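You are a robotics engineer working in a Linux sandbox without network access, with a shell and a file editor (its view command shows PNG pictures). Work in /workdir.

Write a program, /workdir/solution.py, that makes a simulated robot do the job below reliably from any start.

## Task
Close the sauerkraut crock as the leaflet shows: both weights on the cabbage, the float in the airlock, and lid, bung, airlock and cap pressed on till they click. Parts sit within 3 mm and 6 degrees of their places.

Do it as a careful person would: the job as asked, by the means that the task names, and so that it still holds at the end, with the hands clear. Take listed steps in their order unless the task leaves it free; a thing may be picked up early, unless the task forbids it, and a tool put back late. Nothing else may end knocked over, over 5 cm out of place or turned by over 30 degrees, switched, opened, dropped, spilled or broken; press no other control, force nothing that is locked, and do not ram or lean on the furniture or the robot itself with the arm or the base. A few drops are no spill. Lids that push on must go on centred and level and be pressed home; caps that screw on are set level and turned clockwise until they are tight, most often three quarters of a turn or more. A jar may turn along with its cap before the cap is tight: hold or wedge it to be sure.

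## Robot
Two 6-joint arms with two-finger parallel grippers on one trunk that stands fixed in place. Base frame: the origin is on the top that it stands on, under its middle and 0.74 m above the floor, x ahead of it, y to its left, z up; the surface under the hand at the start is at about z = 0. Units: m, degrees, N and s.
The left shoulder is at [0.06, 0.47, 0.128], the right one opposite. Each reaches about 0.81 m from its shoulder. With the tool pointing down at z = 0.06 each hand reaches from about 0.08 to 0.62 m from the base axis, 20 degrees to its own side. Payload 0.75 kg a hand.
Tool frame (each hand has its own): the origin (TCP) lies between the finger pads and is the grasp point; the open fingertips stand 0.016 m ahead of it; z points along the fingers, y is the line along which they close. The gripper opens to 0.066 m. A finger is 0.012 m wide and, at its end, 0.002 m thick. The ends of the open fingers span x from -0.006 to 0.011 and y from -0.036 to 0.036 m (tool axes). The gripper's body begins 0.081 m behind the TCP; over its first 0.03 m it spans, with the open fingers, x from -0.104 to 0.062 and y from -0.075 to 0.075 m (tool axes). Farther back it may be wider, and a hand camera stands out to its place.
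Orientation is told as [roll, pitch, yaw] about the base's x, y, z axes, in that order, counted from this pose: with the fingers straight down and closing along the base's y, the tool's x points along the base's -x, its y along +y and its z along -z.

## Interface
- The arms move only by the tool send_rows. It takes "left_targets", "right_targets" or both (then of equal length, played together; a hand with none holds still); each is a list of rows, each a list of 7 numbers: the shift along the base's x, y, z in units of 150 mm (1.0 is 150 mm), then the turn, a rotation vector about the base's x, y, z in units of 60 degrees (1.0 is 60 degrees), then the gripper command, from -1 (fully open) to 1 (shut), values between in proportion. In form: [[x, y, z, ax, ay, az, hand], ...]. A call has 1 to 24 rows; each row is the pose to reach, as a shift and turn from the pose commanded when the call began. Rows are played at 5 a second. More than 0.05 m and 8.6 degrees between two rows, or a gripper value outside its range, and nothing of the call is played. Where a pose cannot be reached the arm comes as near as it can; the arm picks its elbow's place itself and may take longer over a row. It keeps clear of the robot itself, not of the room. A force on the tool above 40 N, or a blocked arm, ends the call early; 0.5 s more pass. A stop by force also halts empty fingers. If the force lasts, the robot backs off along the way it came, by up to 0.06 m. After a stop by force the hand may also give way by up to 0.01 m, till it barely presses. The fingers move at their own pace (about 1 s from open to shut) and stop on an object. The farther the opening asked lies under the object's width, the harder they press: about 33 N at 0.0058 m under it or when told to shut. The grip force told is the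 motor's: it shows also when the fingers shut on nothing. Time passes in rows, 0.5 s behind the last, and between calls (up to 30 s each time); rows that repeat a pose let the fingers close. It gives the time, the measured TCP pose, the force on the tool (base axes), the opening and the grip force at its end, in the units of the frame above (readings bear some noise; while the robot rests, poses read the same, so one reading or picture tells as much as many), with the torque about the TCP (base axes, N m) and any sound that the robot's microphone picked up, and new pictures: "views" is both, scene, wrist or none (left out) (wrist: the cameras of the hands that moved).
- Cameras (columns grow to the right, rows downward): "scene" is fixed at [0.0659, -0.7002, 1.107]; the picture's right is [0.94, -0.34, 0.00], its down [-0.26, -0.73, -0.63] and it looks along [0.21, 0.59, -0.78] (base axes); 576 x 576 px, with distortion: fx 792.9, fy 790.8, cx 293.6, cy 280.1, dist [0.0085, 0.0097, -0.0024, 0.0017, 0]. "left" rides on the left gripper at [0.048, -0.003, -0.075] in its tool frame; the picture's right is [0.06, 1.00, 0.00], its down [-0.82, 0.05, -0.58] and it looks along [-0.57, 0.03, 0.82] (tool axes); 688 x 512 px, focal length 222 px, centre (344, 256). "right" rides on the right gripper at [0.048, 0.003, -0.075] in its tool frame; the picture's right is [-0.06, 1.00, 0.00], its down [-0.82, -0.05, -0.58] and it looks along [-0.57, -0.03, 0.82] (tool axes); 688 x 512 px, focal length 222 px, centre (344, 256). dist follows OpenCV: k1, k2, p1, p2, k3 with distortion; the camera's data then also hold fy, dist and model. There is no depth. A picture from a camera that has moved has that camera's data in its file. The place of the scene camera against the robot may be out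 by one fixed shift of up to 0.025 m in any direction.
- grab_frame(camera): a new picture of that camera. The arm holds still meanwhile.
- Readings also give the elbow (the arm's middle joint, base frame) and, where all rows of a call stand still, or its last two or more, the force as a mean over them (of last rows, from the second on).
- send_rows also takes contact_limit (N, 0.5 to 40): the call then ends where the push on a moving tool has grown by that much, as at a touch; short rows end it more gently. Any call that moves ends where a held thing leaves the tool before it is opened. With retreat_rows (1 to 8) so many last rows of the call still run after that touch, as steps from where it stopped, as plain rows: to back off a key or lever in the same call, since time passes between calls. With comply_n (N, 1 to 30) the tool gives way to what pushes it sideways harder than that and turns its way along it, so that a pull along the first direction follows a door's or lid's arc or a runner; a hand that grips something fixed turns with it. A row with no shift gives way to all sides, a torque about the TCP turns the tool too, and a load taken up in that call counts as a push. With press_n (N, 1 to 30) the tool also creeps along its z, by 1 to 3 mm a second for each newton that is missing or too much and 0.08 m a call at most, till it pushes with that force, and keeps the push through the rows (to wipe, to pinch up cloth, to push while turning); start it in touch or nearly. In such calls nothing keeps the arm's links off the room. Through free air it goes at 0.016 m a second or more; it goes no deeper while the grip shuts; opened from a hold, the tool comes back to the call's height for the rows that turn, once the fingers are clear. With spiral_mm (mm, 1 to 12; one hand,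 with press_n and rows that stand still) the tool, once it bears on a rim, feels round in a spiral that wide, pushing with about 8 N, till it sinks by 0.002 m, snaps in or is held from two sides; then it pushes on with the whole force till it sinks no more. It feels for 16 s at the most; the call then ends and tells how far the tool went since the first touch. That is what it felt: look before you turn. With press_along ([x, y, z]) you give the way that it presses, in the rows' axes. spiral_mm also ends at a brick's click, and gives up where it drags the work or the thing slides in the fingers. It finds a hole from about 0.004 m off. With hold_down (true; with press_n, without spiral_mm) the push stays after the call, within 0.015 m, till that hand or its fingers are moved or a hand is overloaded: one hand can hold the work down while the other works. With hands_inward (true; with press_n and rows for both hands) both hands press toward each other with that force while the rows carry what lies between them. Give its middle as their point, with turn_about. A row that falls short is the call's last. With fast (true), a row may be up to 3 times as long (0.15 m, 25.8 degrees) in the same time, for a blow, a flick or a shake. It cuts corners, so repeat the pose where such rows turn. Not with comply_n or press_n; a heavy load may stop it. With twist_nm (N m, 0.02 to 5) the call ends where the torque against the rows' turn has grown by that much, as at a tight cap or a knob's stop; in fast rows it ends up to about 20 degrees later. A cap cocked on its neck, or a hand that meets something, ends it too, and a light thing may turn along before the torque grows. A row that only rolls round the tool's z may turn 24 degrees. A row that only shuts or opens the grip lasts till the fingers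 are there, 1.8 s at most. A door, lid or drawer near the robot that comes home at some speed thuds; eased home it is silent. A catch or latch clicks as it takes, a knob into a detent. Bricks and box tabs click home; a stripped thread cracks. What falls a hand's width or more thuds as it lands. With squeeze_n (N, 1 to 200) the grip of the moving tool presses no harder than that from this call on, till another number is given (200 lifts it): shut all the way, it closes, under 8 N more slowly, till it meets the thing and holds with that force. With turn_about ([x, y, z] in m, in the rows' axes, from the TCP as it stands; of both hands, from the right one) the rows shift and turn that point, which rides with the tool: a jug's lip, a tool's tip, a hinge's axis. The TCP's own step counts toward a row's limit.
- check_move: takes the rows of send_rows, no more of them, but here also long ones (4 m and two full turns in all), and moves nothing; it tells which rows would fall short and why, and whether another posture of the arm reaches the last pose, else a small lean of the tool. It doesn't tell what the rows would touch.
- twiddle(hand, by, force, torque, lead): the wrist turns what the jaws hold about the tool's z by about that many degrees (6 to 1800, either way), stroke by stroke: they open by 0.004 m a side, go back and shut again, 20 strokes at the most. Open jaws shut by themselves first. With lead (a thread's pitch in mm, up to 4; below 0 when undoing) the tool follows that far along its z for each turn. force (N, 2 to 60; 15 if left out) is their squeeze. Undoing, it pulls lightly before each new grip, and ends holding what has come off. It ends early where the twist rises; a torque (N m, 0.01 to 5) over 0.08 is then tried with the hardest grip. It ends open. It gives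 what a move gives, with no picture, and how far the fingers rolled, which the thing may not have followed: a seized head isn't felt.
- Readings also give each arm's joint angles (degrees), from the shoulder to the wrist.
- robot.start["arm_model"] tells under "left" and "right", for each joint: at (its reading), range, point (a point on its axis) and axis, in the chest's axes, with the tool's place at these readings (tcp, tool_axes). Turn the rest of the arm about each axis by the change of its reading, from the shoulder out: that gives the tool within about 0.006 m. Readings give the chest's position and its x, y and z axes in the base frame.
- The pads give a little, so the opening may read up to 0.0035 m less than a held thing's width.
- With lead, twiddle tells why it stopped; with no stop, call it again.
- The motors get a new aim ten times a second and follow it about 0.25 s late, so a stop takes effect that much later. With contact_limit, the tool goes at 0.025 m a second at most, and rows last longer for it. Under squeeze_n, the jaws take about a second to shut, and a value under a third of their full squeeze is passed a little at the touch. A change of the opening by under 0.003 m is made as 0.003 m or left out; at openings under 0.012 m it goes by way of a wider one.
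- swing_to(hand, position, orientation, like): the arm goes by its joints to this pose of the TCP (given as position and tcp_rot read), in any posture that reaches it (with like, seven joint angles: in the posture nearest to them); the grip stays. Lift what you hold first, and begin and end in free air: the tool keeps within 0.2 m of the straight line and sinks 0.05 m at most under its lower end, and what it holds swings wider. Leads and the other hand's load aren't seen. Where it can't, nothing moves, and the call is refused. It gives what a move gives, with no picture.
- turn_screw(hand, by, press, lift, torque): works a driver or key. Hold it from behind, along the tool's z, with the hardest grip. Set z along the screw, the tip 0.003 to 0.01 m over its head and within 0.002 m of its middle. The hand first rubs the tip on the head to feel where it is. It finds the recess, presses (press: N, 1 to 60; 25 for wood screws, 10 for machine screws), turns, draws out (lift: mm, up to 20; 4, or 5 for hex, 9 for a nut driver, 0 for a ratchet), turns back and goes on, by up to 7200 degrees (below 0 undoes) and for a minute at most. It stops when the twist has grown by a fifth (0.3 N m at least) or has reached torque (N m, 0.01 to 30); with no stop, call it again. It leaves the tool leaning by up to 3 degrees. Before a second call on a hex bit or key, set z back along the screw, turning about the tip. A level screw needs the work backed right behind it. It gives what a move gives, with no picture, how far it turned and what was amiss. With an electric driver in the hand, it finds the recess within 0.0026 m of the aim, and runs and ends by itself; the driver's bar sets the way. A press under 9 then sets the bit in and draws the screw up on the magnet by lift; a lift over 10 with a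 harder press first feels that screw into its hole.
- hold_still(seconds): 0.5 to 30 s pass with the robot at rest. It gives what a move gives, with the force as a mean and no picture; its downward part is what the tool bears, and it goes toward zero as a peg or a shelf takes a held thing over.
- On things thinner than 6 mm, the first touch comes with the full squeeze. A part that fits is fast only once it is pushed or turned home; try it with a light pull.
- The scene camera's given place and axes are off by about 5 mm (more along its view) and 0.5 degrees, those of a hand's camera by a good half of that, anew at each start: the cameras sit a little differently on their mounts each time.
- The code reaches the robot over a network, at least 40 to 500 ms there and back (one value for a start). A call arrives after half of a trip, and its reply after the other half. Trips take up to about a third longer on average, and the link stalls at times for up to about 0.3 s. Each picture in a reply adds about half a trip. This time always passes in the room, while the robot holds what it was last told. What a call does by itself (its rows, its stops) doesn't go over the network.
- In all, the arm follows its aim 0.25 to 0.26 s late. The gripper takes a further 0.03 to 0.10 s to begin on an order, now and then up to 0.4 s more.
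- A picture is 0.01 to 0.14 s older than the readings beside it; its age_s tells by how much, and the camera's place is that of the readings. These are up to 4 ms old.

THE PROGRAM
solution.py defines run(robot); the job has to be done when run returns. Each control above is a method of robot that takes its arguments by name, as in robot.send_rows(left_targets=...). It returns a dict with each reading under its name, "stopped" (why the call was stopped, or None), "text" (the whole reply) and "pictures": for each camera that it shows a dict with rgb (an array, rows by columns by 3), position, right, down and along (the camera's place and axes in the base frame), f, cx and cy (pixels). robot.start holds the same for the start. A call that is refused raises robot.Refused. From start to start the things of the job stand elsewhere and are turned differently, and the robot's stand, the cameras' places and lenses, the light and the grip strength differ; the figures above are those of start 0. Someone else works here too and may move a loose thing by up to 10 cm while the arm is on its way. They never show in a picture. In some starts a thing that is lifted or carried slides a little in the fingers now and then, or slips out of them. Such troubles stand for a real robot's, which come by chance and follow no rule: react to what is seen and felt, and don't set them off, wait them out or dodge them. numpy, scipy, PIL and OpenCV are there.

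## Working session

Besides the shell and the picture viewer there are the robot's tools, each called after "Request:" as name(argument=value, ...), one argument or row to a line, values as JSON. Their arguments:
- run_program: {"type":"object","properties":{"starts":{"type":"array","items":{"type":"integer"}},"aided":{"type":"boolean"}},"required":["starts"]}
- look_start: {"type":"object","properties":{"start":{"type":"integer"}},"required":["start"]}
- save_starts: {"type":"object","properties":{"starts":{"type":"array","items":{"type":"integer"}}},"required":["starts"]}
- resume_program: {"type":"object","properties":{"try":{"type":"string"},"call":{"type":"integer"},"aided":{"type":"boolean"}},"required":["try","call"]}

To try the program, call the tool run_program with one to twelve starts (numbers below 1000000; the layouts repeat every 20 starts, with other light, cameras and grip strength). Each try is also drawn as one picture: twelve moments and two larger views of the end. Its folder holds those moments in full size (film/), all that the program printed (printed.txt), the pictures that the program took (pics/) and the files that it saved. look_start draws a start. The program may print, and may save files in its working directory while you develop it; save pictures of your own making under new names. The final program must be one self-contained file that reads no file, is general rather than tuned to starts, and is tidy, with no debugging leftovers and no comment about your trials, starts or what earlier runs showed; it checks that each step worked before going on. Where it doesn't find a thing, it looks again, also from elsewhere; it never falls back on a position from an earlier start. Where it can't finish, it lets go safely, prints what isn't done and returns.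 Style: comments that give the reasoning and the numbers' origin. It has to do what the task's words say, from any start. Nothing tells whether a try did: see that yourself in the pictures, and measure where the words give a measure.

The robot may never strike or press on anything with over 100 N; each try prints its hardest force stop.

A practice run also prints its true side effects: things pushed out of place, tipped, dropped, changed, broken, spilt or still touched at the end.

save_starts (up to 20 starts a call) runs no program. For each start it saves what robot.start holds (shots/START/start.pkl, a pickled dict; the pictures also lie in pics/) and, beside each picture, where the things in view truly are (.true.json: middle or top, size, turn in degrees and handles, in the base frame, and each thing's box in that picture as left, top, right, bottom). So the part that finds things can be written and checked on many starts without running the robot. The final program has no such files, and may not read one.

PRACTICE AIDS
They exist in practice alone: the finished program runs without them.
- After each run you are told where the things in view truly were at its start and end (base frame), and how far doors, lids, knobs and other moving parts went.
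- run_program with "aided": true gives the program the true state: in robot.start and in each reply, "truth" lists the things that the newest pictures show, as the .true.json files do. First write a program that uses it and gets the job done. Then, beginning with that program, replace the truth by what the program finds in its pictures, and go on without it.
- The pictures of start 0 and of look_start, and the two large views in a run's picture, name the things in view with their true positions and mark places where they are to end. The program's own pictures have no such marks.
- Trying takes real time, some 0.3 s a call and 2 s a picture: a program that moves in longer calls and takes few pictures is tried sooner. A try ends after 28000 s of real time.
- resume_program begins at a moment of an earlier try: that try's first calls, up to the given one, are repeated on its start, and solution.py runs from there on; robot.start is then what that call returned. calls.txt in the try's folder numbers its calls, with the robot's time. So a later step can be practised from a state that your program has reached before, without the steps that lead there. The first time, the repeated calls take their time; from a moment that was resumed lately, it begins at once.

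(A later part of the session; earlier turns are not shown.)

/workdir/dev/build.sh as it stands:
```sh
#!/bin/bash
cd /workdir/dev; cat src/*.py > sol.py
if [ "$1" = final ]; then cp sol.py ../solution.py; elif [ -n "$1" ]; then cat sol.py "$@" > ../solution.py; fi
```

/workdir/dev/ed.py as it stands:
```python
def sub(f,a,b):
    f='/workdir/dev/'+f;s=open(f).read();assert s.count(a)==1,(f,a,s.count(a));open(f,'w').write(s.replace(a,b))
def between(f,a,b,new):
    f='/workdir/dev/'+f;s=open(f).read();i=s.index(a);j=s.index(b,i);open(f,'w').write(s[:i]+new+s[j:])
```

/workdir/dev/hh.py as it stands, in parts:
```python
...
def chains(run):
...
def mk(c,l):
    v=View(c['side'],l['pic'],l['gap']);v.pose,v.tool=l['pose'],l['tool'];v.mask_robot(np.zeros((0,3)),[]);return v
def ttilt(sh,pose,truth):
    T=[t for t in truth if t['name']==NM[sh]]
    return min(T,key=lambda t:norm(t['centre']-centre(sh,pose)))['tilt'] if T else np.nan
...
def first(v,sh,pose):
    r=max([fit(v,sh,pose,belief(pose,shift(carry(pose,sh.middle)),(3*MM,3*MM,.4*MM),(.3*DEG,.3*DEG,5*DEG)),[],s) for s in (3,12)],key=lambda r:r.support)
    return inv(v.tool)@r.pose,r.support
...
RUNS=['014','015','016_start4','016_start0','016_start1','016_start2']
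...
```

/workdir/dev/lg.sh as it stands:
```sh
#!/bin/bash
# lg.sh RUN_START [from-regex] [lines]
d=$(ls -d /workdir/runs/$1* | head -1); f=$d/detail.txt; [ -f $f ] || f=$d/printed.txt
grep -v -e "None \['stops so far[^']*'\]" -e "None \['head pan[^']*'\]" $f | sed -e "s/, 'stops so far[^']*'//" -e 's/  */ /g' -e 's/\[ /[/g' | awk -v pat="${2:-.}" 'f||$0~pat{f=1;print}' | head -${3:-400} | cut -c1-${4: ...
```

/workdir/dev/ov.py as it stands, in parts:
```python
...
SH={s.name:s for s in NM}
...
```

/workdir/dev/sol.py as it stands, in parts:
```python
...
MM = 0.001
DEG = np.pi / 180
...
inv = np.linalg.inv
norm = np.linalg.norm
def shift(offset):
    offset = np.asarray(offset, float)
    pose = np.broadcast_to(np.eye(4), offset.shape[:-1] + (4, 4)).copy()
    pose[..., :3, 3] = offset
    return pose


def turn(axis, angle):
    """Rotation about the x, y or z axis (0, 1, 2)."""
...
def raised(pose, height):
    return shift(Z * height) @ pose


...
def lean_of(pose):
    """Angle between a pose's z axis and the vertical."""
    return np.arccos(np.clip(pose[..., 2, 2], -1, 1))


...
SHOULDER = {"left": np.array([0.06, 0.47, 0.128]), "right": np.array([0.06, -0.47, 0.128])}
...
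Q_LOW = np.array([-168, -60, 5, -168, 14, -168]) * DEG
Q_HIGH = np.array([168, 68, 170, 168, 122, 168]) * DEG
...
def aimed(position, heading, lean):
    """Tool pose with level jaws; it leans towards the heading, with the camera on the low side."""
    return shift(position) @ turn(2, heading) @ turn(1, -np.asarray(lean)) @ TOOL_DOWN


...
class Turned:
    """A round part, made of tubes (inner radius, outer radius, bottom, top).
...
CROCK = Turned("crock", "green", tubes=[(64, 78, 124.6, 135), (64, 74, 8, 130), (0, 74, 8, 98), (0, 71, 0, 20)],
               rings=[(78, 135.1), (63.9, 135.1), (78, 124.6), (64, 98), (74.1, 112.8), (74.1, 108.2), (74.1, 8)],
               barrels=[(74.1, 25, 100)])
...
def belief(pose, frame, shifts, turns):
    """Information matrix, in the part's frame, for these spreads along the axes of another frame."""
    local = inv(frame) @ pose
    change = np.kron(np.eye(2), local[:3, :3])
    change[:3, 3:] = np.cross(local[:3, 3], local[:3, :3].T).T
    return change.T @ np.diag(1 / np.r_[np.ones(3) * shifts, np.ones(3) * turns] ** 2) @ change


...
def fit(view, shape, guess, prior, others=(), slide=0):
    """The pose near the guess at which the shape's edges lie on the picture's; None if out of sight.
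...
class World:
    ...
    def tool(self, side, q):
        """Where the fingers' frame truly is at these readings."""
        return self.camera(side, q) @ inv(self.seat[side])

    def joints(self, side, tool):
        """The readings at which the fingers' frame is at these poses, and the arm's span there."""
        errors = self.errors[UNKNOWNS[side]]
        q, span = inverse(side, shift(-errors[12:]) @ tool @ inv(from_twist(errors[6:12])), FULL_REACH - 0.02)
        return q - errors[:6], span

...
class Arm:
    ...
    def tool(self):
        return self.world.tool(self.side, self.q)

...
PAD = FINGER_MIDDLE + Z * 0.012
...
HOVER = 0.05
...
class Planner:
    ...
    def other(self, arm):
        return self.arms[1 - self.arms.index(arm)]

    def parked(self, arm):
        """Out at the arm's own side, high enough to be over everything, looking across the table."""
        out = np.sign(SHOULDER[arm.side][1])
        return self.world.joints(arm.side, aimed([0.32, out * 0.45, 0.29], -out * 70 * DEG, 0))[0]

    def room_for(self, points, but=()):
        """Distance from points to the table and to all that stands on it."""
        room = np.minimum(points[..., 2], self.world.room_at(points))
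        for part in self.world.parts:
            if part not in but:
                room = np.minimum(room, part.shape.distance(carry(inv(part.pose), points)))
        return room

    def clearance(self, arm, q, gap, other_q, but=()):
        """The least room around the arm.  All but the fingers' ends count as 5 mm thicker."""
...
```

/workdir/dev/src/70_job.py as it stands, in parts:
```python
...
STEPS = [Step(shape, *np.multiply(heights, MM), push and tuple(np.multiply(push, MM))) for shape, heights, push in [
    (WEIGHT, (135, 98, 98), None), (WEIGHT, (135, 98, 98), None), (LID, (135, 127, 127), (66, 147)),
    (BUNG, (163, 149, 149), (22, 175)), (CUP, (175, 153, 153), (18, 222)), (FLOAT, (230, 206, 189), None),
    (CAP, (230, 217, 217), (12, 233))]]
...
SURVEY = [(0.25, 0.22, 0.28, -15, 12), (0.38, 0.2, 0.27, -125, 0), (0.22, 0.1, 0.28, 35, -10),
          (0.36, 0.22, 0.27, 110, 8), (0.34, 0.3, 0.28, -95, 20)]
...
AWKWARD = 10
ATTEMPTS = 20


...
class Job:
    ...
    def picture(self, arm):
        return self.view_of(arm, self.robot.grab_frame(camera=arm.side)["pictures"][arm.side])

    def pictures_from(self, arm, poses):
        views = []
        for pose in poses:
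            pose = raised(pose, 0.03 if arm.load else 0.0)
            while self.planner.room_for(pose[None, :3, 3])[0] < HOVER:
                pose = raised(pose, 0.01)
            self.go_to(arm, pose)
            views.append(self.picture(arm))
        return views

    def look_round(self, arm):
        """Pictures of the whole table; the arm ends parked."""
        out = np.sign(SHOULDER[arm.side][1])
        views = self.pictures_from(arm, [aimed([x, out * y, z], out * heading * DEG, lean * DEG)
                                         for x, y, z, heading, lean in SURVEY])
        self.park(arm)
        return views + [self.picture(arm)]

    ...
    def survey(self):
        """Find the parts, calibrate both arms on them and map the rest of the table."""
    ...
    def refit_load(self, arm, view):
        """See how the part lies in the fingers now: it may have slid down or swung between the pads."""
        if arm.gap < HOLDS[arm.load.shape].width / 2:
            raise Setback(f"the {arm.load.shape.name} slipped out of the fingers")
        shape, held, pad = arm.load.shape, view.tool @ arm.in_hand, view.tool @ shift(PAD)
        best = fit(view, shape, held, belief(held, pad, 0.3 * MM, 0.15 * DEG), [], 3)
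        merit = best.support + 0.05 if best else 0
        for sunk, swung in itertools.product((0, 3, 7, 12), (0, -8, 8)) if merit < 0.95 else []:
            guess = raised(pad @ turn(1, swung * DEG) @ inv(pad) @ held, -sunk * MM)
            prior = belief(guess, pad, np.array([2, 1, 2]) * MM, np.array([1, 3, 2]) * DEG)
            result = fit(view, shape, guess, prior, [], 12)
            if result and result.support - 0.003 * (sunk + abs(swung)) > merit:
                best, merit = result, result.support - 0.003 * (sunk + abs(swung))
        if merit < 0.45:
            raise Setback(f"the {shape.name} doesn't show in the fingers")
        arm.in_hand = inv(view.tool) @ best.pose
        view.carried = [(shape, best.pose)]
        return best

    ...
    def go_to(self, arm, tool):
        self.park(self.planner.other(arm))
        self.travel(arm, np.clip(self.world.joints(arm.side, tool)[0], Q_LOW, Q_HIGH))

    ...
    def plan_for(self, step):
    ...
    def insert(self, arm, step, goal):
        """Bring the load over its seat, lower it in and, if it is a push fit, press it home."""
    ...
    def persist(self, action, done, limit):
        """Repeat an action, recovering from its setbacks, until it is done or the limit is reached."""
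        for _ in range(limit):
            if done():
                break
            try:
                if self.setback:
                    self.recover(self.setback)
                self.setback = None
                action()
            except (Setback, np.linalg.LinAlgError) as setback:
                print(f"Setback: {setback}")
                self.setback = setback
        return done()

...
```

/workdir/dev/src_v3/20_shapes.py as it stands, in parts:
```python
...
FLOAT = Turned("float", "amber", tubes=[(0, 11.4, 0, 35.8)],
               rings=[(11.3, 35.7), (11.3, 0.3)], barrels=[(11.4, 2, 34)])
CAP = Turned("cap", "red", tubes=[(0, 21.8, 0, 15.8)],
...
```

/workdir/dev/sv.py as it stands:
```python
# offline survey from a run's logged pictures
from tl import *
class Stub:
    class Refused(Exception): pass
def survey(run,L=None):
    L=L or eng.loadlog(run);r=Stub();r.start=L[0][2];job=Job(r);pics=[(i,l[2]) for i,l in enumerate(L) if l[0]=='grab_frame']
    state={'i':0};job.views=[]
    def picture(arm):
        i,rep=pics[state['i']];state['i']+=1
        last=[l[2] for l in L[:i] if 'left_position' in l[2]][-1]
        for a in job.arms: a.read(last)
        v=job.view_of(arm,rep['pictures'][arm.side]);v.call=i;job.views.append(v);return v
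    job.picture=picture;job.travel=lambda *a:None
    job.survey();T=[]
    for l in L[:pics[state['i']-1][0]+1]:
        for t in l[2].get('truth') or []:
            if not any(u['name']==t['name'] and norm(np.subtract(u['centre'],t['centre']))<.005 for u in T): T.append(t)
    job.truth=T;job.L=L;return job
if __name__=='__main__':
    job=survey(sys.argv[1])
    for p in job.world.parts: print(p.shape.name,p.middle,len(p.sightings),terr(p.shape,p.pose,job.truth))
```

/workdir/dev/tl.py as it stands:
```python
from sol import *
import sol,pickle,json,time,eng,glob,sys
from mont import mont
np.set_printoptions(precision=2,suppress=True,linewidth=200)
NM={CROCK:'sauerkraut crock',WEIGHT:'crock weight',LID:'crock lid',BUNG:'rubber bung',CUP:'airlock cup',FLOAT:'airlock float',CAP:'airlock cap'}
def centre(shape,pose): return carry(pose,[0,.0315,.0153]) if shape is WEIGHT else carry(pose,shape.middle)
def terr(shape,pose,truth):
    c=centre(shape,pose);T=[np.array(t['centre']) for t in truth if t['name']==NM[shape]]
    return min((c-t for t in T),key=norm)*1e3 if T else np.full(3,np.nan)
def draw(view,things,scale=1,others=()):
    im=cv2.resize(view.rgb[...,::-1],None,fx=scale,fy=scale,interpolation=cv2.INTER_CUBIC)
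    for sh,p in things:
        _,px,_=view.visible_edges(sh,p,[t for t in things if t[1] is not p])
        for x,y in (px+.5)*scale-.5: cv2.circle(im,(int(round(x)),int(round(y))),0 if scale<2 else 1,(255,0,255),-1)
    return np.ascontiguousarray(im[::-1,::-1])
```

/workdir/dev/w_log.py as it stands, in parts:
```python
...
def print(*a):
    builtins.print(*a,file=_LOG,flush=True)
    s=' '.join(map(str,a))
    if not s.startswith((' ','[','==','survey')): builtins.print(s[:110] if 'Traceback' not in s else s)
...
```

View /workdir/tmp/m2.png

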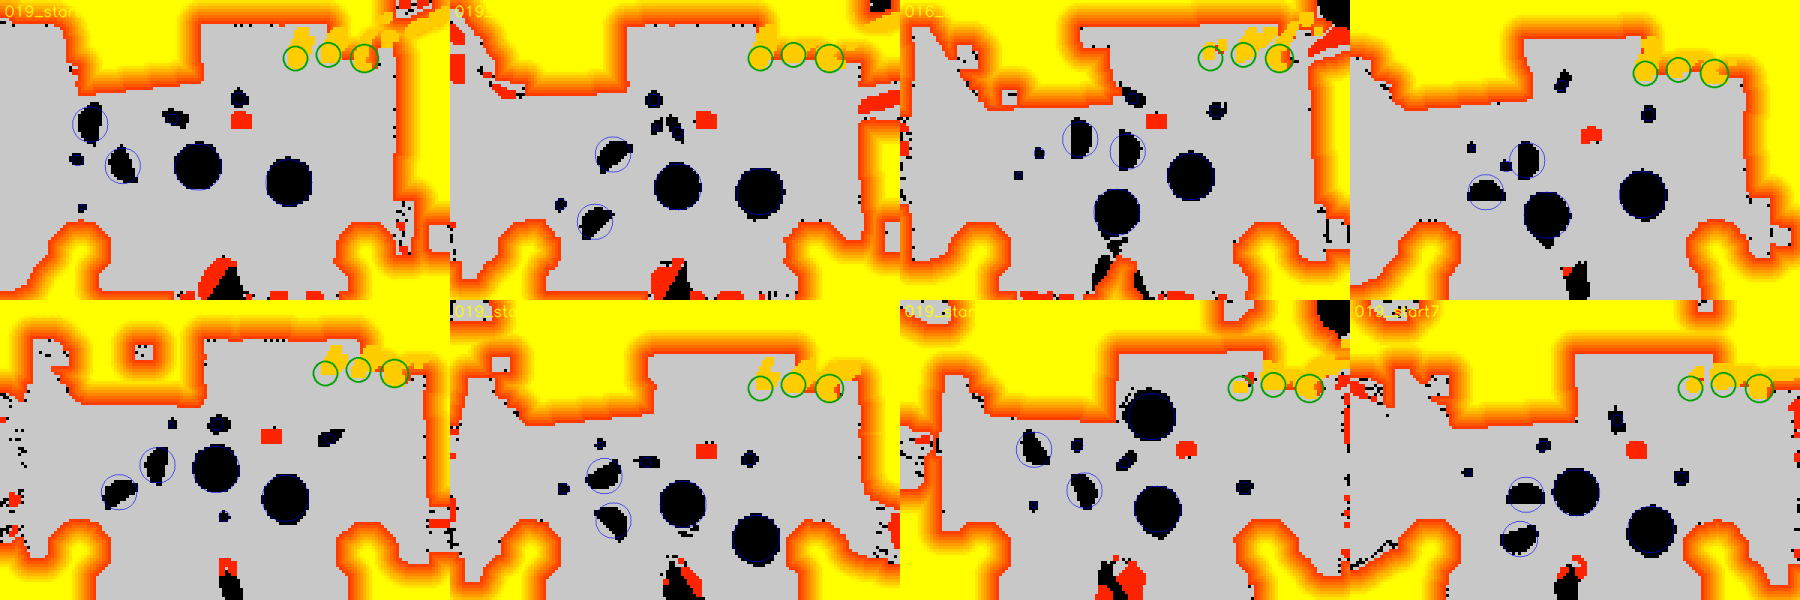

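```bash
cd /workdir/dev; python3 ov.py 019_start6 260r,262r,262,288,292r,292,297,308 4 3 264 130 424 330; grep -h "held float" ../runs/019*/detail.txt | cut -c1-230
```

```text
[260] t452 look l gap 22.4 | held float err[-0.7 -0.2 -0.4] tilt 1.1/0 sup 0.88 slid [ 0.1 -0.1 -0.4]mm [ 0.  -0.1 -0. ]deg
[264] t466 look l gap 22.4 | crock err[-1.6  0.8 -0.3] tilt 0.1/0 sup 0.83 | held float err[-2.7  0.4 -0.3] tilt 2.3/2 sup 0.89 slid [0.1 0.3 0. ]mm [-0.  0.  0.]deg
[269] t472 look l gap 22.4 | crock err[-1.8  0.7 -0.3] tilt 0.1/0 sup 0.83 | held float err[-3.  -0.2 -0.6] tilt 1.0/1 sup 0.89 slid [-0.   0.  -0.1]mm [-0. -0.  0.]deg
[277] t547 look l gap 22.1 | held float err[ 2.3  1.8 -1.1] tilt 2.7/0 sup 0.92 slid [-0.4 -0.2 -0.2]mm [0.3 2.5 1.1]deg
[280] t555 look l gap 22.1 | crock err[1.3 1.6 0.2] tilt 0.2/0 sup 0.92 | held float err[ 2.9  1.8 -0.4] tilt 1.9/3 sup 0.92 slid [ 0.1  0.  -0. ]mm [-0.1 -0.   0. ]deg
[287] t564 look l gap 22.1 | crock err[1.4 1.8 0.3] tilt 0.2/0 sup 0.92 | held float err[2.3 1.1 0.2] tilt 0.3/2 sup 0.94 slid [ 0. -0. -0.]mm [-0. -0. -0.]deg
[288] t543 look l gap 22.5 | held float err[-0.1  2.2 -0.5] tilt 1.5/0 sup 0.84 slid [ 0.3 -0.2 -0.3]mm [-0.1 -0.   0. ]deg
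[291] t550 look l gap 22.5 | crock err[ 0.8  0.4 -0.4] tilt 0.1/0 sup 0.94 | held float err[ 1.8  1.5 -0.2] tilt 0.3/1 sup 0.92 slid [ 0. -0.  0.]mm [-0.  0.  0.]deg
[297] t558 look l gap 22.5 | crock err[ 0.9  0.3 -0.3] tilt 0.1/0 sup 0.88 | held float err[ 1.4  1.2 -0.8] tilt 0.4/1 sup 0.89 slid [-0. -0. -0.]mm [ 0.  0. -0.]deg
[258] t479 look l gap 22.1 | held float err[ 1.4 -3.7  0.5] tilt 2.2/1 sup 0.90 slid [-0.3 -0.1 -0.3]mm [0.8 1.8 0.5]deg
[260] t485 look l gap 22.1 | crock err[ 0.3 -2.4 -0.1] tilt 0.2/0 sup 0.87 | held float err[-0.5 -4.3 -1.9] tilt 0.4/3 sup 0.87 slid [ 0.1 -0.1 -0.2]mm [ 0. -0. -0.]deg
[265] t491 look l gap 22.1 | crock err[ 0.3 -2.5 -0.1] tilt 0.2/0 sup 0.91 | held float err[-0.8 -4.3 -1.2] tilt 0.7/2 sup 0.90 slid [ 0. -0. -0.]mm [ 0.  0. -0.]deg
[262] t496 look l gap 22.4 | held float err[-4.9  5.2 -5.6] tilt 8.4/1 sup 0.90 slid [-2.1  5.1 -3.4]mm [6.5 3.6 0.1]deg
[264] t498 look l gap 22.4 | held float err[-4.   2.6 -2.9] tilt 6.2/9 sup 0.91 slid [ 2.7 -3.4  4.4]mm [-4.3 -4.6  1.6]deg
[288] t533 look l gap 22.2 | held float err[-3.5  2.6 -2.5] tilt 3.6/0 sup 0.91 slid [ 0.5  1.7 -0.3]mm [ 2.7 -0.3  1.1]deg
[292] t547 look l gap 22.2 | crock err[ 1.8  1.8 -0.3] tilt 0.3/0 sup 0.97 | held float err[-0.2  0.8 -4.9] tilt 2.2/6 sup 0.98 slid [-0.8  1.3 -2.8]mm [ 0.7  0.5 -0.1]deg
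[297] t554 look l gap 22.2 | crock err[ 1.8  1.8 -0.3] tilt 0.3/0 sup 1.0 | held float err[-0.7  0.6 -5. ] tilt 1.5/5 sup 0.98 slid [ 0.  0. -0.]mm [ 0. -0. -0.]deg
```

View /workdir/tmp/m.png

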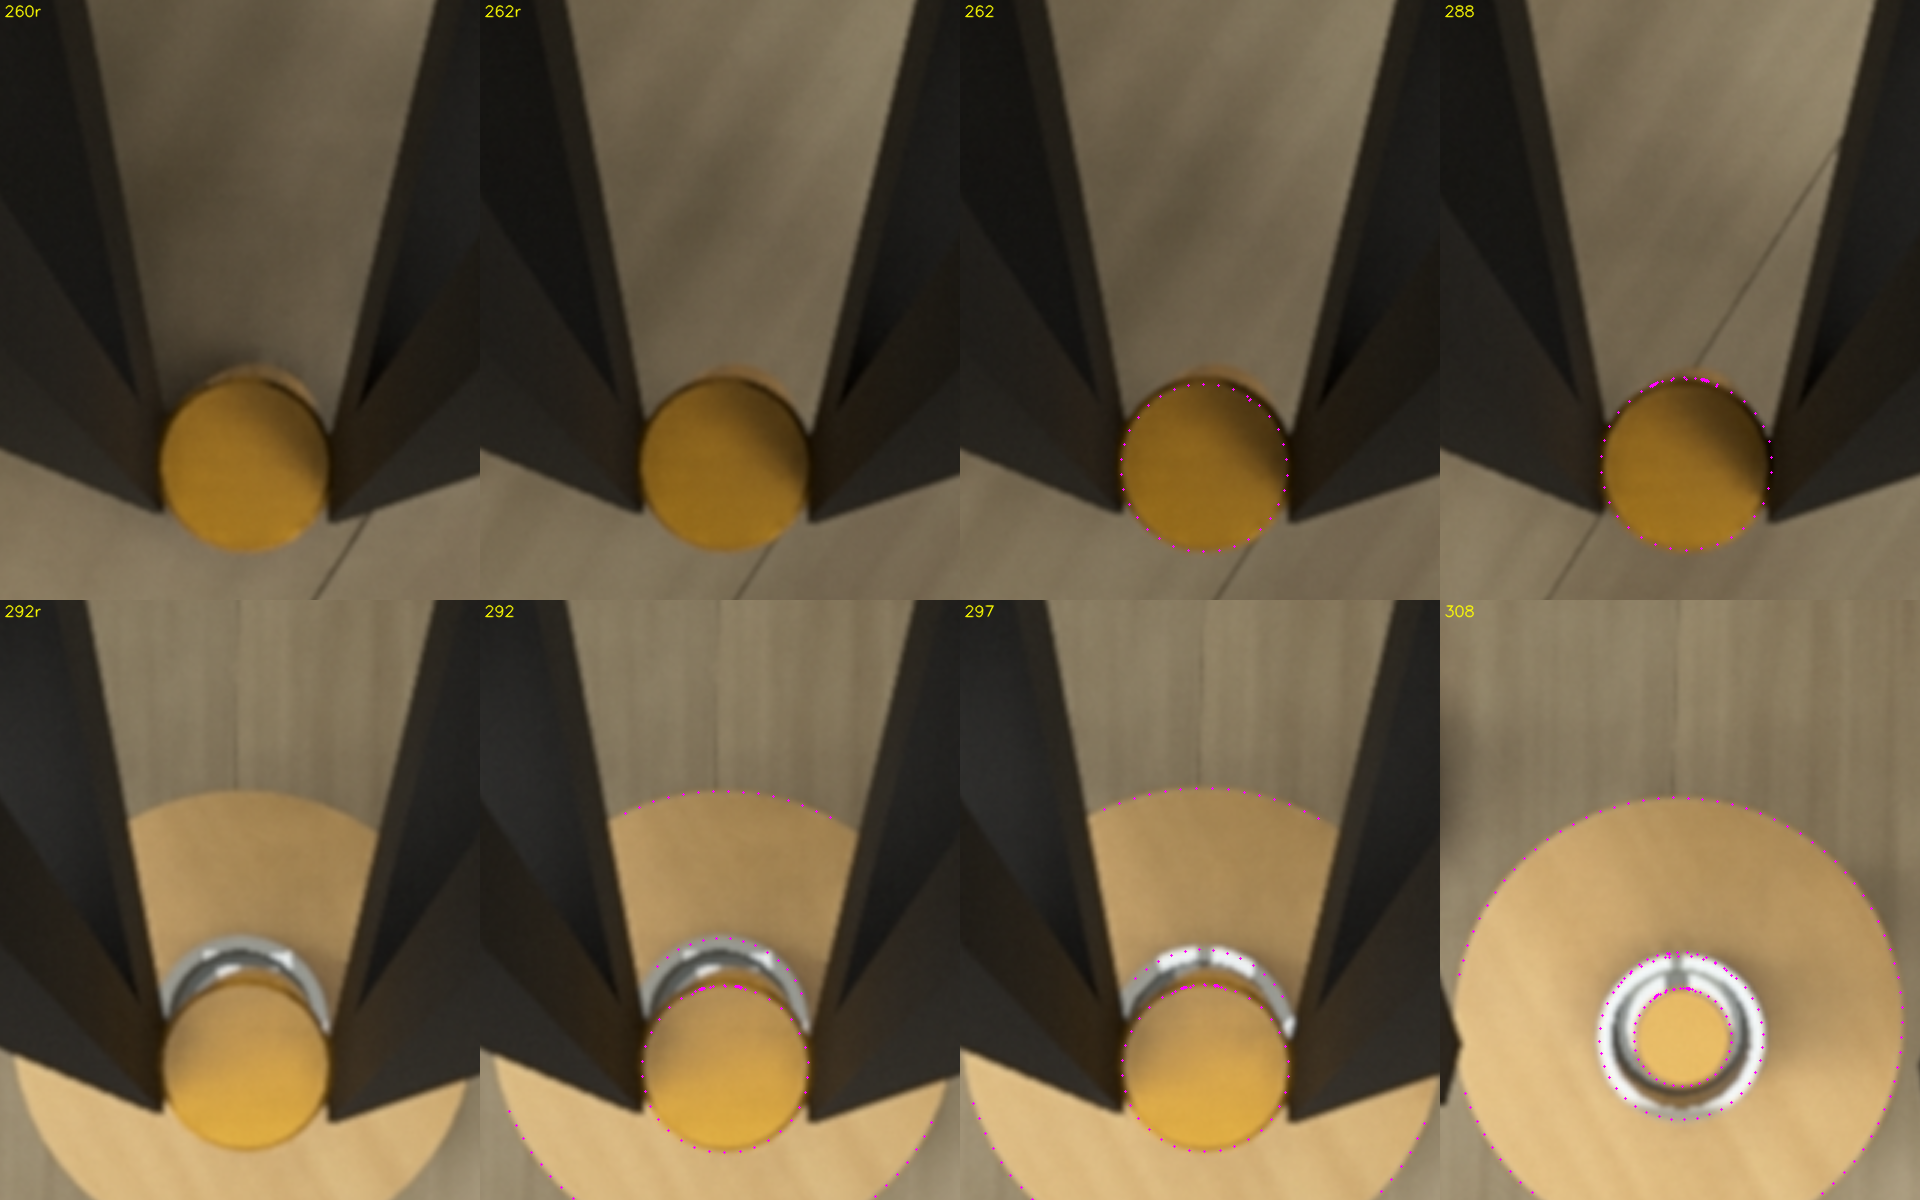

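```bash
cd /workdir/dev; cat > h2.py <<'E'
from hh import *
# support of the unchanged pose vs best challenger, with truth-based slide
def challenger(v,sh,ih):
    held,pad=v.tool@ih,v.tool@shift(PAD);best=fit(v, sh, held, belief(held, pad, 0.3 * MM, 0.15 * DEG), [], 3);C=[]
    for sunk, swung in itertools.product((0, 3, 7, 12), (0, -8, 8)):
        guess = raised(pad @ turn(1, swung * DEG) @ inv(pad) @ held, -sunk * MM)
        r = fit(v, sh, guess, belief(guess, pad, np.array([2, 1, 2]) * MM, np.array([1, 3, 2]) * DEG), [], 12)
        if r: C.append((r.support-.003*(sunk+abs(swung)),r))
    return best,max(C,key=lambda c:c[0])
for run in RUNS+['019_start%d'%k for k in (0,1,3,5,6,7)]:
    for c in chains(run):
        sh=SH[c['name']];v=mk(c,c['looks'][0]);ih,sup=first(v,sh,c['pose']);e0=terr(sh,v.tool@ih,c['looks'][0]['truth']);s=f"{run[1:3]}{run[-1]} {c['name'][:5]} s{sup:.2f}";show=False
        for l in c['looks'][1:4]:
            v=mk(c,l);b,(m,r)=challenger(v,sh,ih);p=v.tool@ih;over=l['crock'] and norm((p-l['crock'][1])[:2,3])<.03
            ref=terr(CROCK,l['crock'][1],l['truth']) if over else e0
            eb,er=(terr(sh,x.pose,l['truth'])-ref for x in(b,r));tt=ttilt(sh,p,l['truth'])
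            s+=f" |{l['i']} {b.support:.2f} e{norm(eb):.1f} t{lean_of(b.pose)/DEG-tt:.0f} vs {m:.2f} e{norm(er):.1f} t{lean_of(r.pose)/DEG-tt:.0f}"
            show|=m>b.support+.05
        if show: print(s)
E
python3 h2.py
```

```text
144 weigh s0.94 |79 0.98 e0.4 t1 vs 0.98 e0.5 t1 |82 0.62 e1.4 t1 vs 0.87 e1.3 t-2 |88 0.58 e1.6 t-0 vs 0.89 e0.8 t0
144 weigh s0.70 |122 0.68 e0.8 t2 vs 0.91 e1.4 t1 |124 0.62 e1.2 t-0 vs 0.96 e1.5 t-1 |131 0.74 e1.3 t-1 vs 0.94 e1.2 t-1
144 bung s0.44 |195 0.44 e1.0 t0 vs 0.55 e5.0 t-0 |197 0.50 e0.7 t0 vs 0.54 e5.2 t-0 |202 0.73 e0.7 t0 vs 0.76 e1.1 t0
144 airlo s0.95 |237 0.85 e0.4 t-1 vs 0.86 e0.4 t-2 |240 0.74 e1.1 t-1 vs 0.73 e2.0 t-2 |245 0.72 e0.8 t-1 vs 0.77 e1.3 t-3
155 weigh s1.00 |65 0.96 e0.9 t-0 vs 0.96 e0.9 t-1 |67 0.94 e1.0 t-0 vs 0.94 e1.1 t0 |72 0.72 e3.4 t0 vs 0.95 e1.6 t0
155 float s0.82 |252 0.83 e1.0 t1 vs 0.90 e1.1 t-1 |254 0.83 e1.2 t0 vs 0.92 e0.9 t1 |259 0.80 e1.0 t0 vs 0.91 e0.7 t-1
164 weigh s0.91 |45 0.89 e0.3 t-1 vs 0.90 e0.4 t-1 |48 0.89 e1.5 t0 vs 0.95 e1.7 t-0 |51 0.96 e1.8 t-0 vs 0.98 e1.9 t-1
164 bung s0.79 |201 0.52 e1.7 t-5 vs 0.83 e1.2 t-0 |203 0.50 e1.6 t5 vs 0.80 e1.1 t1 |209 0.52 e2.1 t4 vs 0.79 e1.4 t-0
164 float s0.96 |318 0.85 e1.0 t-1 vs 0.91 e2.5 t3 |320 0.88 e1.7 t1 vs 0.87 e2.8 t-2
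164 float s0.78 |341 0.87 e1.2 t1 vs 0.92 e2.1 t3 |343 0.89 e0.3 t-0 vs 0.91 e1.6 t2 |348 0.86 e0.4 t-0 vs 0.94 e1.5 t3
161 weigh s0.91 |46 0.98 e1.6 t0 vs 0.96 e1.4 t-0 |48 0.98 e1.3 t-0 vs 0.97 e1.8 t-1 |54 0.80 e1.2 t-0 vs 0.87 e1.2 t-1
161 weigh s0.98 |82 0.98 e0.5 t0 vs 1.00 e0.5 t0 |86 0.72 e1.5 t0 vs 0.91 e2.9 t2 |88 0.81 e1.3 t-0 vs 0.95 e2.2 t-1
161 float s0.85 |267 0.89 e1.6 t1 vs 0.90 e1.3 t-0 |269 0.88 e1.6 t-0 vs 0.94 e1.7 t1
162 airlo s0.86 |238 0.75 e1.1 t0 vs 0.76 e1.1 t0 |241 0.67 e1.0 t-2 vs 0.78 e1.0 t-0 |247 0.68 e1.5 t-4 vs 0.81 e1.5 t-2
191 weigh s0.93 |81 0.98 e1.2 t0 vs 0.99 e1.3 t0 |85 0.87 e1.5 t1 vs 0.91 e2.6 t3 |91 0.82 e1.7 t0 vs 0.95 e2.9 t2
191 float s0.84 |277 0.87 e0.8 t1 vs 0.92 e0.7 t3 |280 0.88 e1.7 t-1 vs 0.90 e1.7 t-1 |287 0.87 e0.8 t0 vs 0.92 e1.1 t-2
193 weigh s0.98 |83 0.96 e0.7 t0 vs 0.96 e0.5 t0 |85 0.90 e1.6 t-0 vs 0.95 e2.0 t-1 |91 0.88 e1.6 t0 vs 0.89 e2.0 t0
193 cap s0.17 |323 0.72 e3.4 t0 vs 0.82 e3.8 t0 |326 0.78 e3.2 t-0 vs 0.84 e2.4 t0 |335 0.80 e3.4 t-0 vs 0.87 e2.7 t-0
195 float s0.75 |258 0.78 e0.8 t1 vs 0.91 e0.7 t1 |260 0.82 e2.0 t-1 vs 0.88 e1.7 t0 |265 0.86 e1.8 t0 vs 0.91 e2.4 t-1
196 weigh s0.81 |101 0.88 e1.5 t1 vs 0.95 e1.9 t3 |104 0.72 e1.5 t-2 vs 0.69 e1.4 t-2 |109 0.81 e1.2 t-2 vs 0.81 e1.6 t-1
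196 float s0.61 |262 0.71 e1.7 t1 vs 0.86 e4.0 t5 |264 0.74 e0.9 t-1 vs 0.93 e0.9 t-3
196 float s0.61 |288 0.73 e0.4 t1 vs 0.86 e2.1 t3 |292 0.67 e1.5 t-0 vs 0.93 e5.4 t-3 |297 0.62 e1.6 t1 vs 0.93 e5.7 t-2
```

```bash
cd /workdir/dev; cat > h3.py <<'E'
from hh import *
R2=RUNS+['019_start%d'%k for k in (0,1,3,5,6,7)]
CH=[c for r in R2 for c in chains(r)]
def ev(name,sh):
    S=[];E=[];F=[]
    for c in CH:
        if c['name']!=name: continue
        v=c.setdefault('v',None) or mk(c,c['looks'][0]);ih,sup=first(v,sh,c['pose']);F.append(sup)
        for l in c['looks'][1:4]:
            v=mk(c,l);held,pad=v.tool@ih,v.tool@shift(PAD)
            r=fit(v,sh,held,belief(held,pad,np.array([2,1,2])*MM,np.array([1,2,2])*DEG),[],3);S.append(r.support)
            if l['crock'] and norm((held-l['crock'][1])[:2,3])<.03:
                E.append(terr(SH[name],r.pose,l['truth'])-terr(CROCK,l['crock'][1],l['truth']))
    E=np.array(E);return f'first {np.mean(F):.2f}/{np.min(F):.2f} sup {np.mean(S):.2f}/{np.min(S):.2f} lat {np.sqrt(np.nanmean(E[:,:2]**2)*2):.2f} z {np.nanmean(E[:,2]):.2f}+-{np.nanstd(E[:,2]):.2f}'
if sys.argv[1]=='f':
  for rt,h,rb in[(11.3,35.7,11.4),(11.1,35.7,11.4),(10.9,35.7,11.4),(11.1,35.9,11.4),(10.9,36,11.4),(10.7,36,11.4),(11.1,35.4,11.4)]:
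    print(rt,h,rb,ev('float',Turned("float","amber",[(0,11.4,0,35.8)],[(rt,h),(11.3,.3)],[(rb,2,34)])))
else:
  for rt,h,rb in[(21.7,15.7,21.8),(21.4,15.7,21.8),(21.1,15.9,21.8),(21.4,16,21.8),(22,15.7,22),(21.7,15.3,22),(20.8,16,22)]:
    print(rt,h,rb,ev('cap',Turned("cap","red",[(0,21.8,0,15.8)],[(rt,h),(rb,.4)],[(rb,2,14)])))
E
python3 h3.py f > /tmp/a.txt & python3 h3.py c; wait; cat /tmp/a.txt; python3 ov.py 019_start3 321r,323r,323,326r,326,335 3 3 244 110 444 330; ./lg.sh 019_start3 "take cap" 16
```

```text
21.7 15.7 21.8 first 0.81/0.17 sup 0.92/0.79 lat 1.94 z -1.05+-0.46
21.4 15.7 21.8 first 0.72/0.15 sup 0.77/0.18 lat 4.07 z -0.80+-0.75
21.1 15.9 21.8 first 0.63/0.16 sup 0.69/0.15 lat 4.03 z -0.65+-1.14
21.4 16 21.8 first 0.72/0.22 sup 0.82/0.64 lat 1.90 z -1.05+-0.67
22 15.7 22 first 0.82/0.15 sup 0.85/0.30 lat 2.78 z -1.72+-0.64
21.7 15.3 22 first 0.82/0.15 sup 0.82/0.13 lat 4.61 z -1.13+-1.05
20.8 16 22 first 0.61/0.19 sup 0.75/0.57 lat 2.10 z -0.47+-1.38
11.3 35.7 11.4 first 0.82/0.61 sup 0.89/0.76 lat 1.21 z -0.66+-1.00
11.1 35.7 11.4 first 0.85/0.56 sup 0.91/0.81 lat 1.33 z -0.04+-1.06
10.9 35.7 11.4 first 0.87/0.63 sup 0.93/0.77 lat 1.30 z 0.71+-1.29
11.1 35.9 11.4 first 0.85/0.60 sup 0.91/0.80 lat 1.37 z -0.28+-1.07
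10.9 36 11.4 first 0.89/0.68 sup 0.93/0.78 lat 1.25 z 0.11+-1.37
10.7 36 11.4 first 0.93/0.80 sup 0.94/0.74 lat 1.19 z 0.40+-1.20
11.1 35.4 11.4 first 0.84/0.60 sup 0.91/0.79 lat 1.30 z 0.34+-1.03
== take cap right 4.1 lean 30 at [511. -251. 7.] to [179. 89. 217.]
[311] t585 look r gap 66.0 | cap err[3.6 2.2 -0.5] tilt 0.2/0 sup 0.97
[313] t587 look r gap 66.0 | cap err[3.7 2.3 -0.5] tilt 0.4/0 sup 0.97
 lower 1.2 from [-2. -1.1 29.3] via [-1.3 -0.2 21.2] [0.3 -1.1 12. ] [-0.5 -0.3 3.5] [-0.4 -0.8 1.1] [-0.4 -0.8 1.1] [-0.3 -0.8 1.2] ang [0.4 0.5 -0.3] F[-6.7 -3. 13.1]
[323] t602 look r gap 42.8 | held cap err[4.2 3.2 1.6] tilt 1.4/1 sup 0.80 slid [0.1 -0.2 0.1]mm [-0.1 -0.1 -0. ]deg
== insert cap at 217.3 q [80. 23. 62. -7. 67. 12.] lean 30
[326] t610 look r gap 42.8 | crock err[0.9 0.1 -0.2] tilt 0.2/0 sup 0.89 | held cap err[0.1 2. -1.7] tilt 0.9/1 sup 0.85 slid [-0.1 0. 0.2]mm [-0. -0.1 0. ]deg
 lower -0.2 from [4.5 1.2 25.1] via [2.3 0.6 19.9] [-1. 0.5 11.9] [-0.9 0.1 3.9] [-1.1 -1.4 1. ] [0.8 -1.1 1.5] [0.4 -0.9 1.7] [0.2 1. -0.4] [-0.2 -0.2 -0.2] ang [-0.2 -0.6 -0.1] F[2.1 12.5 3. ]
[335] t622 look r gap 42.8 | crock err[0.8 0.1 -0.4] tilt 0.2/0 sup 0.89 | held cap err[0.4 2.3 -2.1] tilt 0.7/1 sup 0.84 slid [-0.2 -0.1 0. ]mm [-0.1 -0. -0. ]deg
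 lower 0.1 from [0.1 -0.4 17.4] via [-0.1 0.1 9.4] [-0.4 0.2 2.3] [-0.4 0.1 0.1] ang [-0.4 -0.5 -0.1] F[2.3 11.5 3.9]
 lower 0.9 from [-0.4 0.1 2.6] via [-0.5 0.3 0.9] ang [-0.3 -0.5 -0. ] F[3. 11.6 2.4]
 press [0.2 -0.3 -0.3]mm [-0. -0.1 -0.1]deg F[3. 12.7 5.6] gap 42.3
 press [0.1 -0.8 -0.1]mm [-0.1 0. -0.2]deg F[1.5 -0.3 -0.7] gap 42.3
 press [0.2 -0.7 -0.5]mm [0.2 0.1 -0.2]deg F[2.6 9.5 12.1] gap 42.3
 press [0.3 -0.8 -0.6]mm [0.2 0.2 -0.2]deg F[3.9 13.3 15.9] gap 42.3
 [345] send_rows: None ['heard: snap']
```

View /workdir/tmp/m.png

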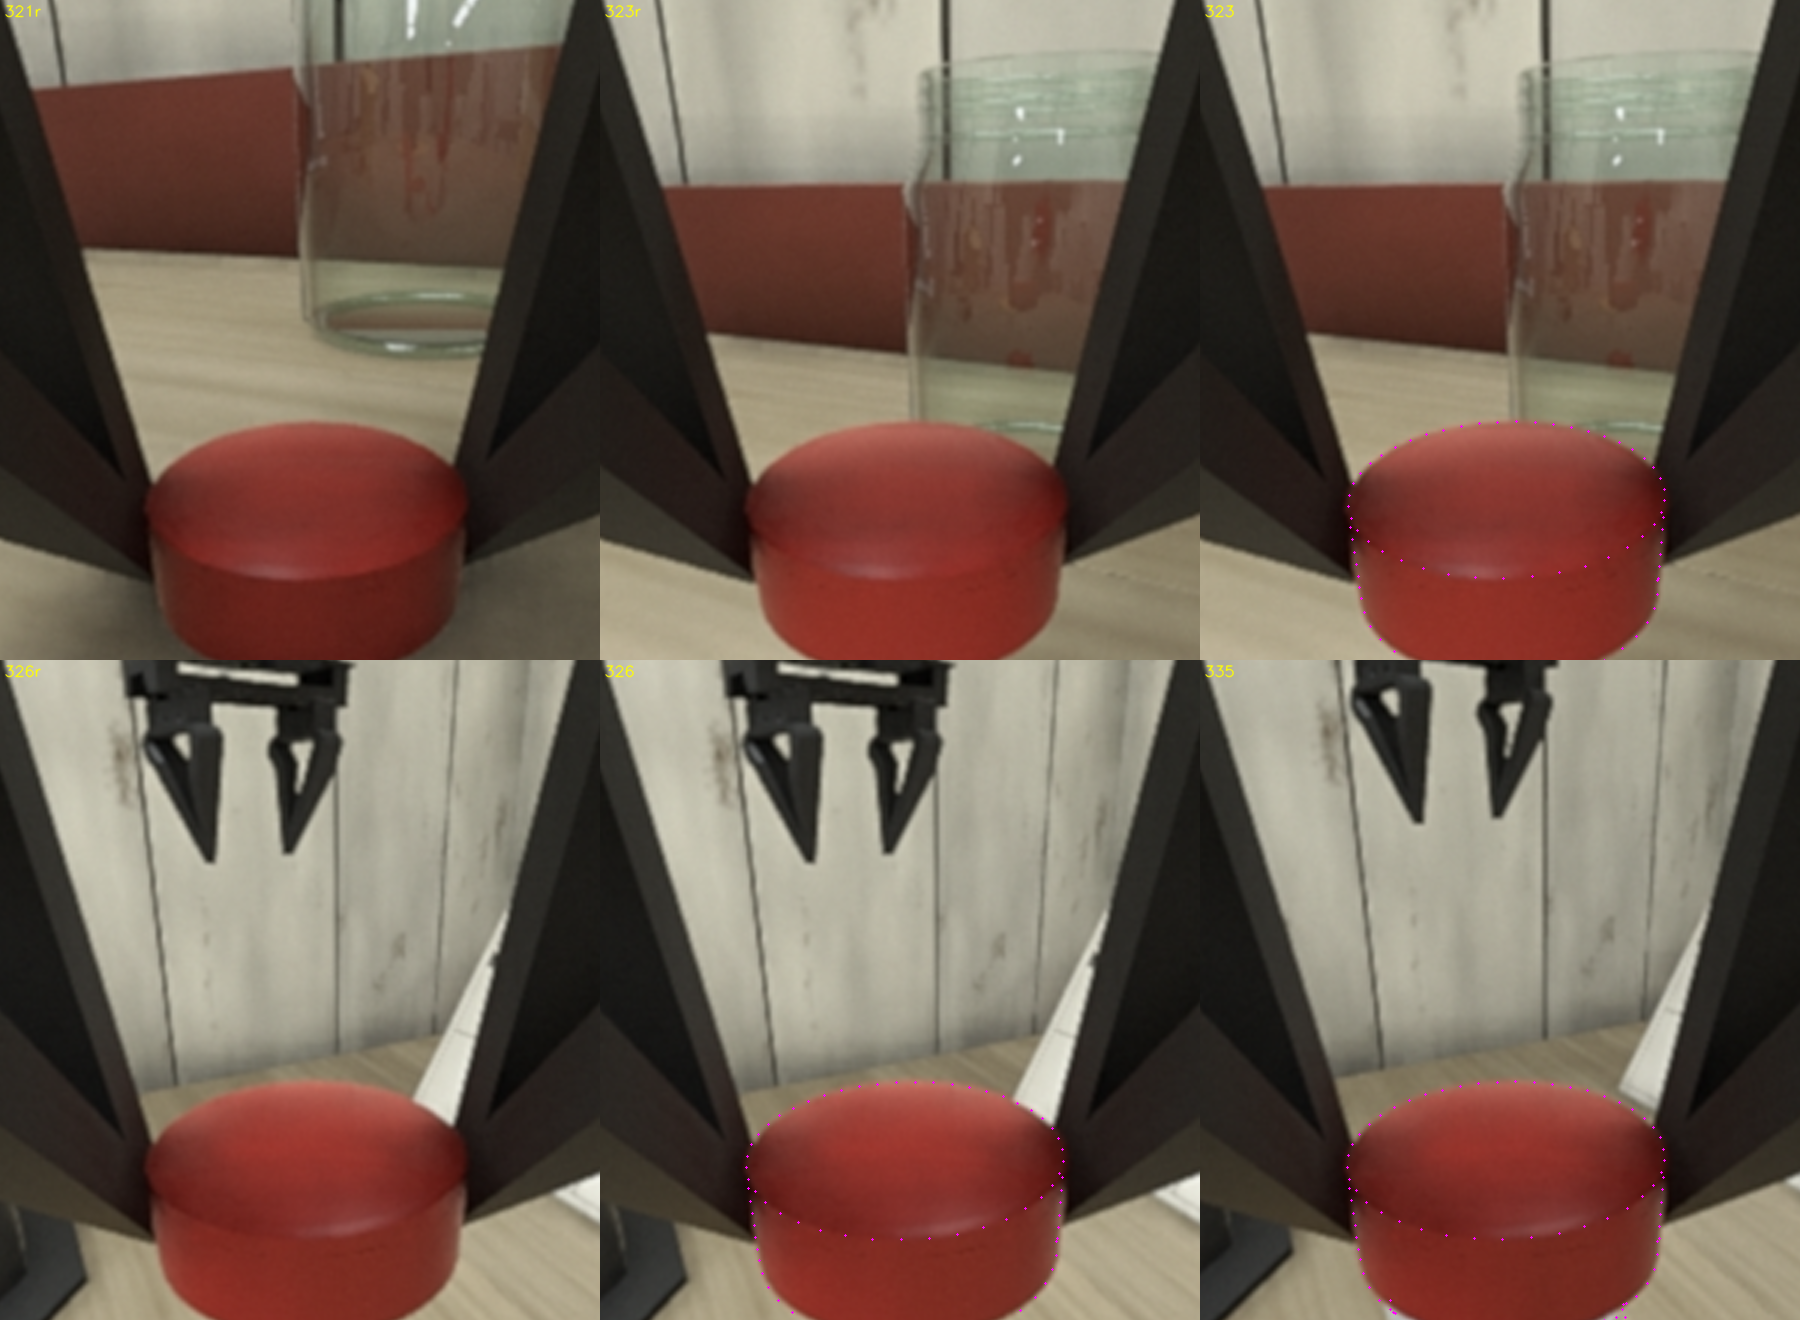

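```bash
cd /workdir/dev; cat > /tmp/e.py <<'E'
import sys;sys.path.insert(0,'/workdir/dev')
from ed import *
sub('src/20_shapes.py','rings=[(11.3, 35.7), (11.3, 0.3)]','rings=[(10.8, 36), (11.3, 0.3)]')
f='src/70_job.py'
sub(f,'''        merit = best.support + 0.05 if best else 0
        for sunk, swung in itertools.product((0, 3, 7, 12), (0, -8, 8)) if merit < 0.95 else []:
''','''        # Some other pose nearly always fits a little better, so a slide has to be clearly more likely.
        merit = best.support + 0.15 if best else 0
        for sunk, swung in itertools.product((0, 3, 7, 12), (0, -8, 8)) if merit < 1 else []:
''')
sub(f,'''        if merit < 0.45:
''','''        if not best or best.support < 0.4:
''')
between(f,'''    def pictures_from(''','''    def look_round''','''    def pictures_from(self, arm, poses):
        """A picture from each pose, or from a little above it where something tall is in the way."""
        views = []
        for pose in poses:
            tools = shift(np.outer(np.arange(0.03 if arm.load else 0, 0.1, 0.01), Z)) @ pose
            q = np.clip(self.world.joints(arm.side, tools)[0], Q_LOW, Q_HIGH)
            room = self.planner.clearance(arm, q, arm.gap, self.planner.parked(self.planner.other(arm)))
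            free = (room > 0.015) & (self.planner.room_for(tools[:, :3, 3]) > HOVER)
            if free.any():
                self.go_to(arm, tools[free.argmax()])
                views.append(self.picture(arm))
        return views

''')
sub(f,'''        """Repeat an action, recovering from its setbacks, until it is done or the limit is reached."""
        for _ in range(limit):
            if done():
                break
''','''        """Repeat an action, recovering from its setbacks, until it is done or clearly in vain."""
        setbacks = Counter()
        for _ in range(limit):
            if done() or max(setbacks.values(), default=0) > REPEATS:
                break
''')
sub(f,'''                self.setback = setback
        return''','''                setbacks[str(setback)] += 1
                self.setback = setback
        return''')
sub(f,'''ATTEMPTS = 20
''','''# How many moves a step may take, and how often the same setback may come.
ATTEMPTS, REPEATS = 24, 5
''')
E
python3 /tmp/e.py; ./build.sh w_log.py; cat > m6.py <<'E'
from sv import *
job=survey('019_start0');print(len(job.views))
for arm in job.arms:
    out=np.sign(SHOULDER[arm.side][1]);t=np.array([aimed([x, out * y, z], out * heading * DEG, lean * DEG) for x, y, z, heading, lean in SURVEY])
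    q=np.clip(job.world.joints(arm.side,t)[0],Q_LOW,Q_HIGH);print(job.planner.clearance(arm,q,arm.gap,job.planner.parked(job.planner.other(arm))))
for st in STEPS[1:]:
    t=time.time();p=job.plan_for(st);print(st.shape.name,p.cost,p.arm.side,time.time()-t)
E
python3 m6.py
```

```text
12
[0.02 0.12 0.12 0.12 0.06]
[0.02 0.12 0.12 0.12 0.06]
weight 0.9038976172864208 left 0.47321343421936035
lid 2.0759273736626747 right 0.09801268577575684
bung 0.4734101499272104 left 0.20801639556884766
airlock 3.721010204137525 left 0.12105989456176758
float 1.0386852800095672 left 0.16957592964172363
cap 4.531610692348736 right 0.12606334686279297
```

```bash
cd /workdir/dev; sed -i 's/free = (room > 0.015)/free = (room > 5 * MM)/' src/70_job.py; ./build.sh w_log.py
```

```text
(no output)
```

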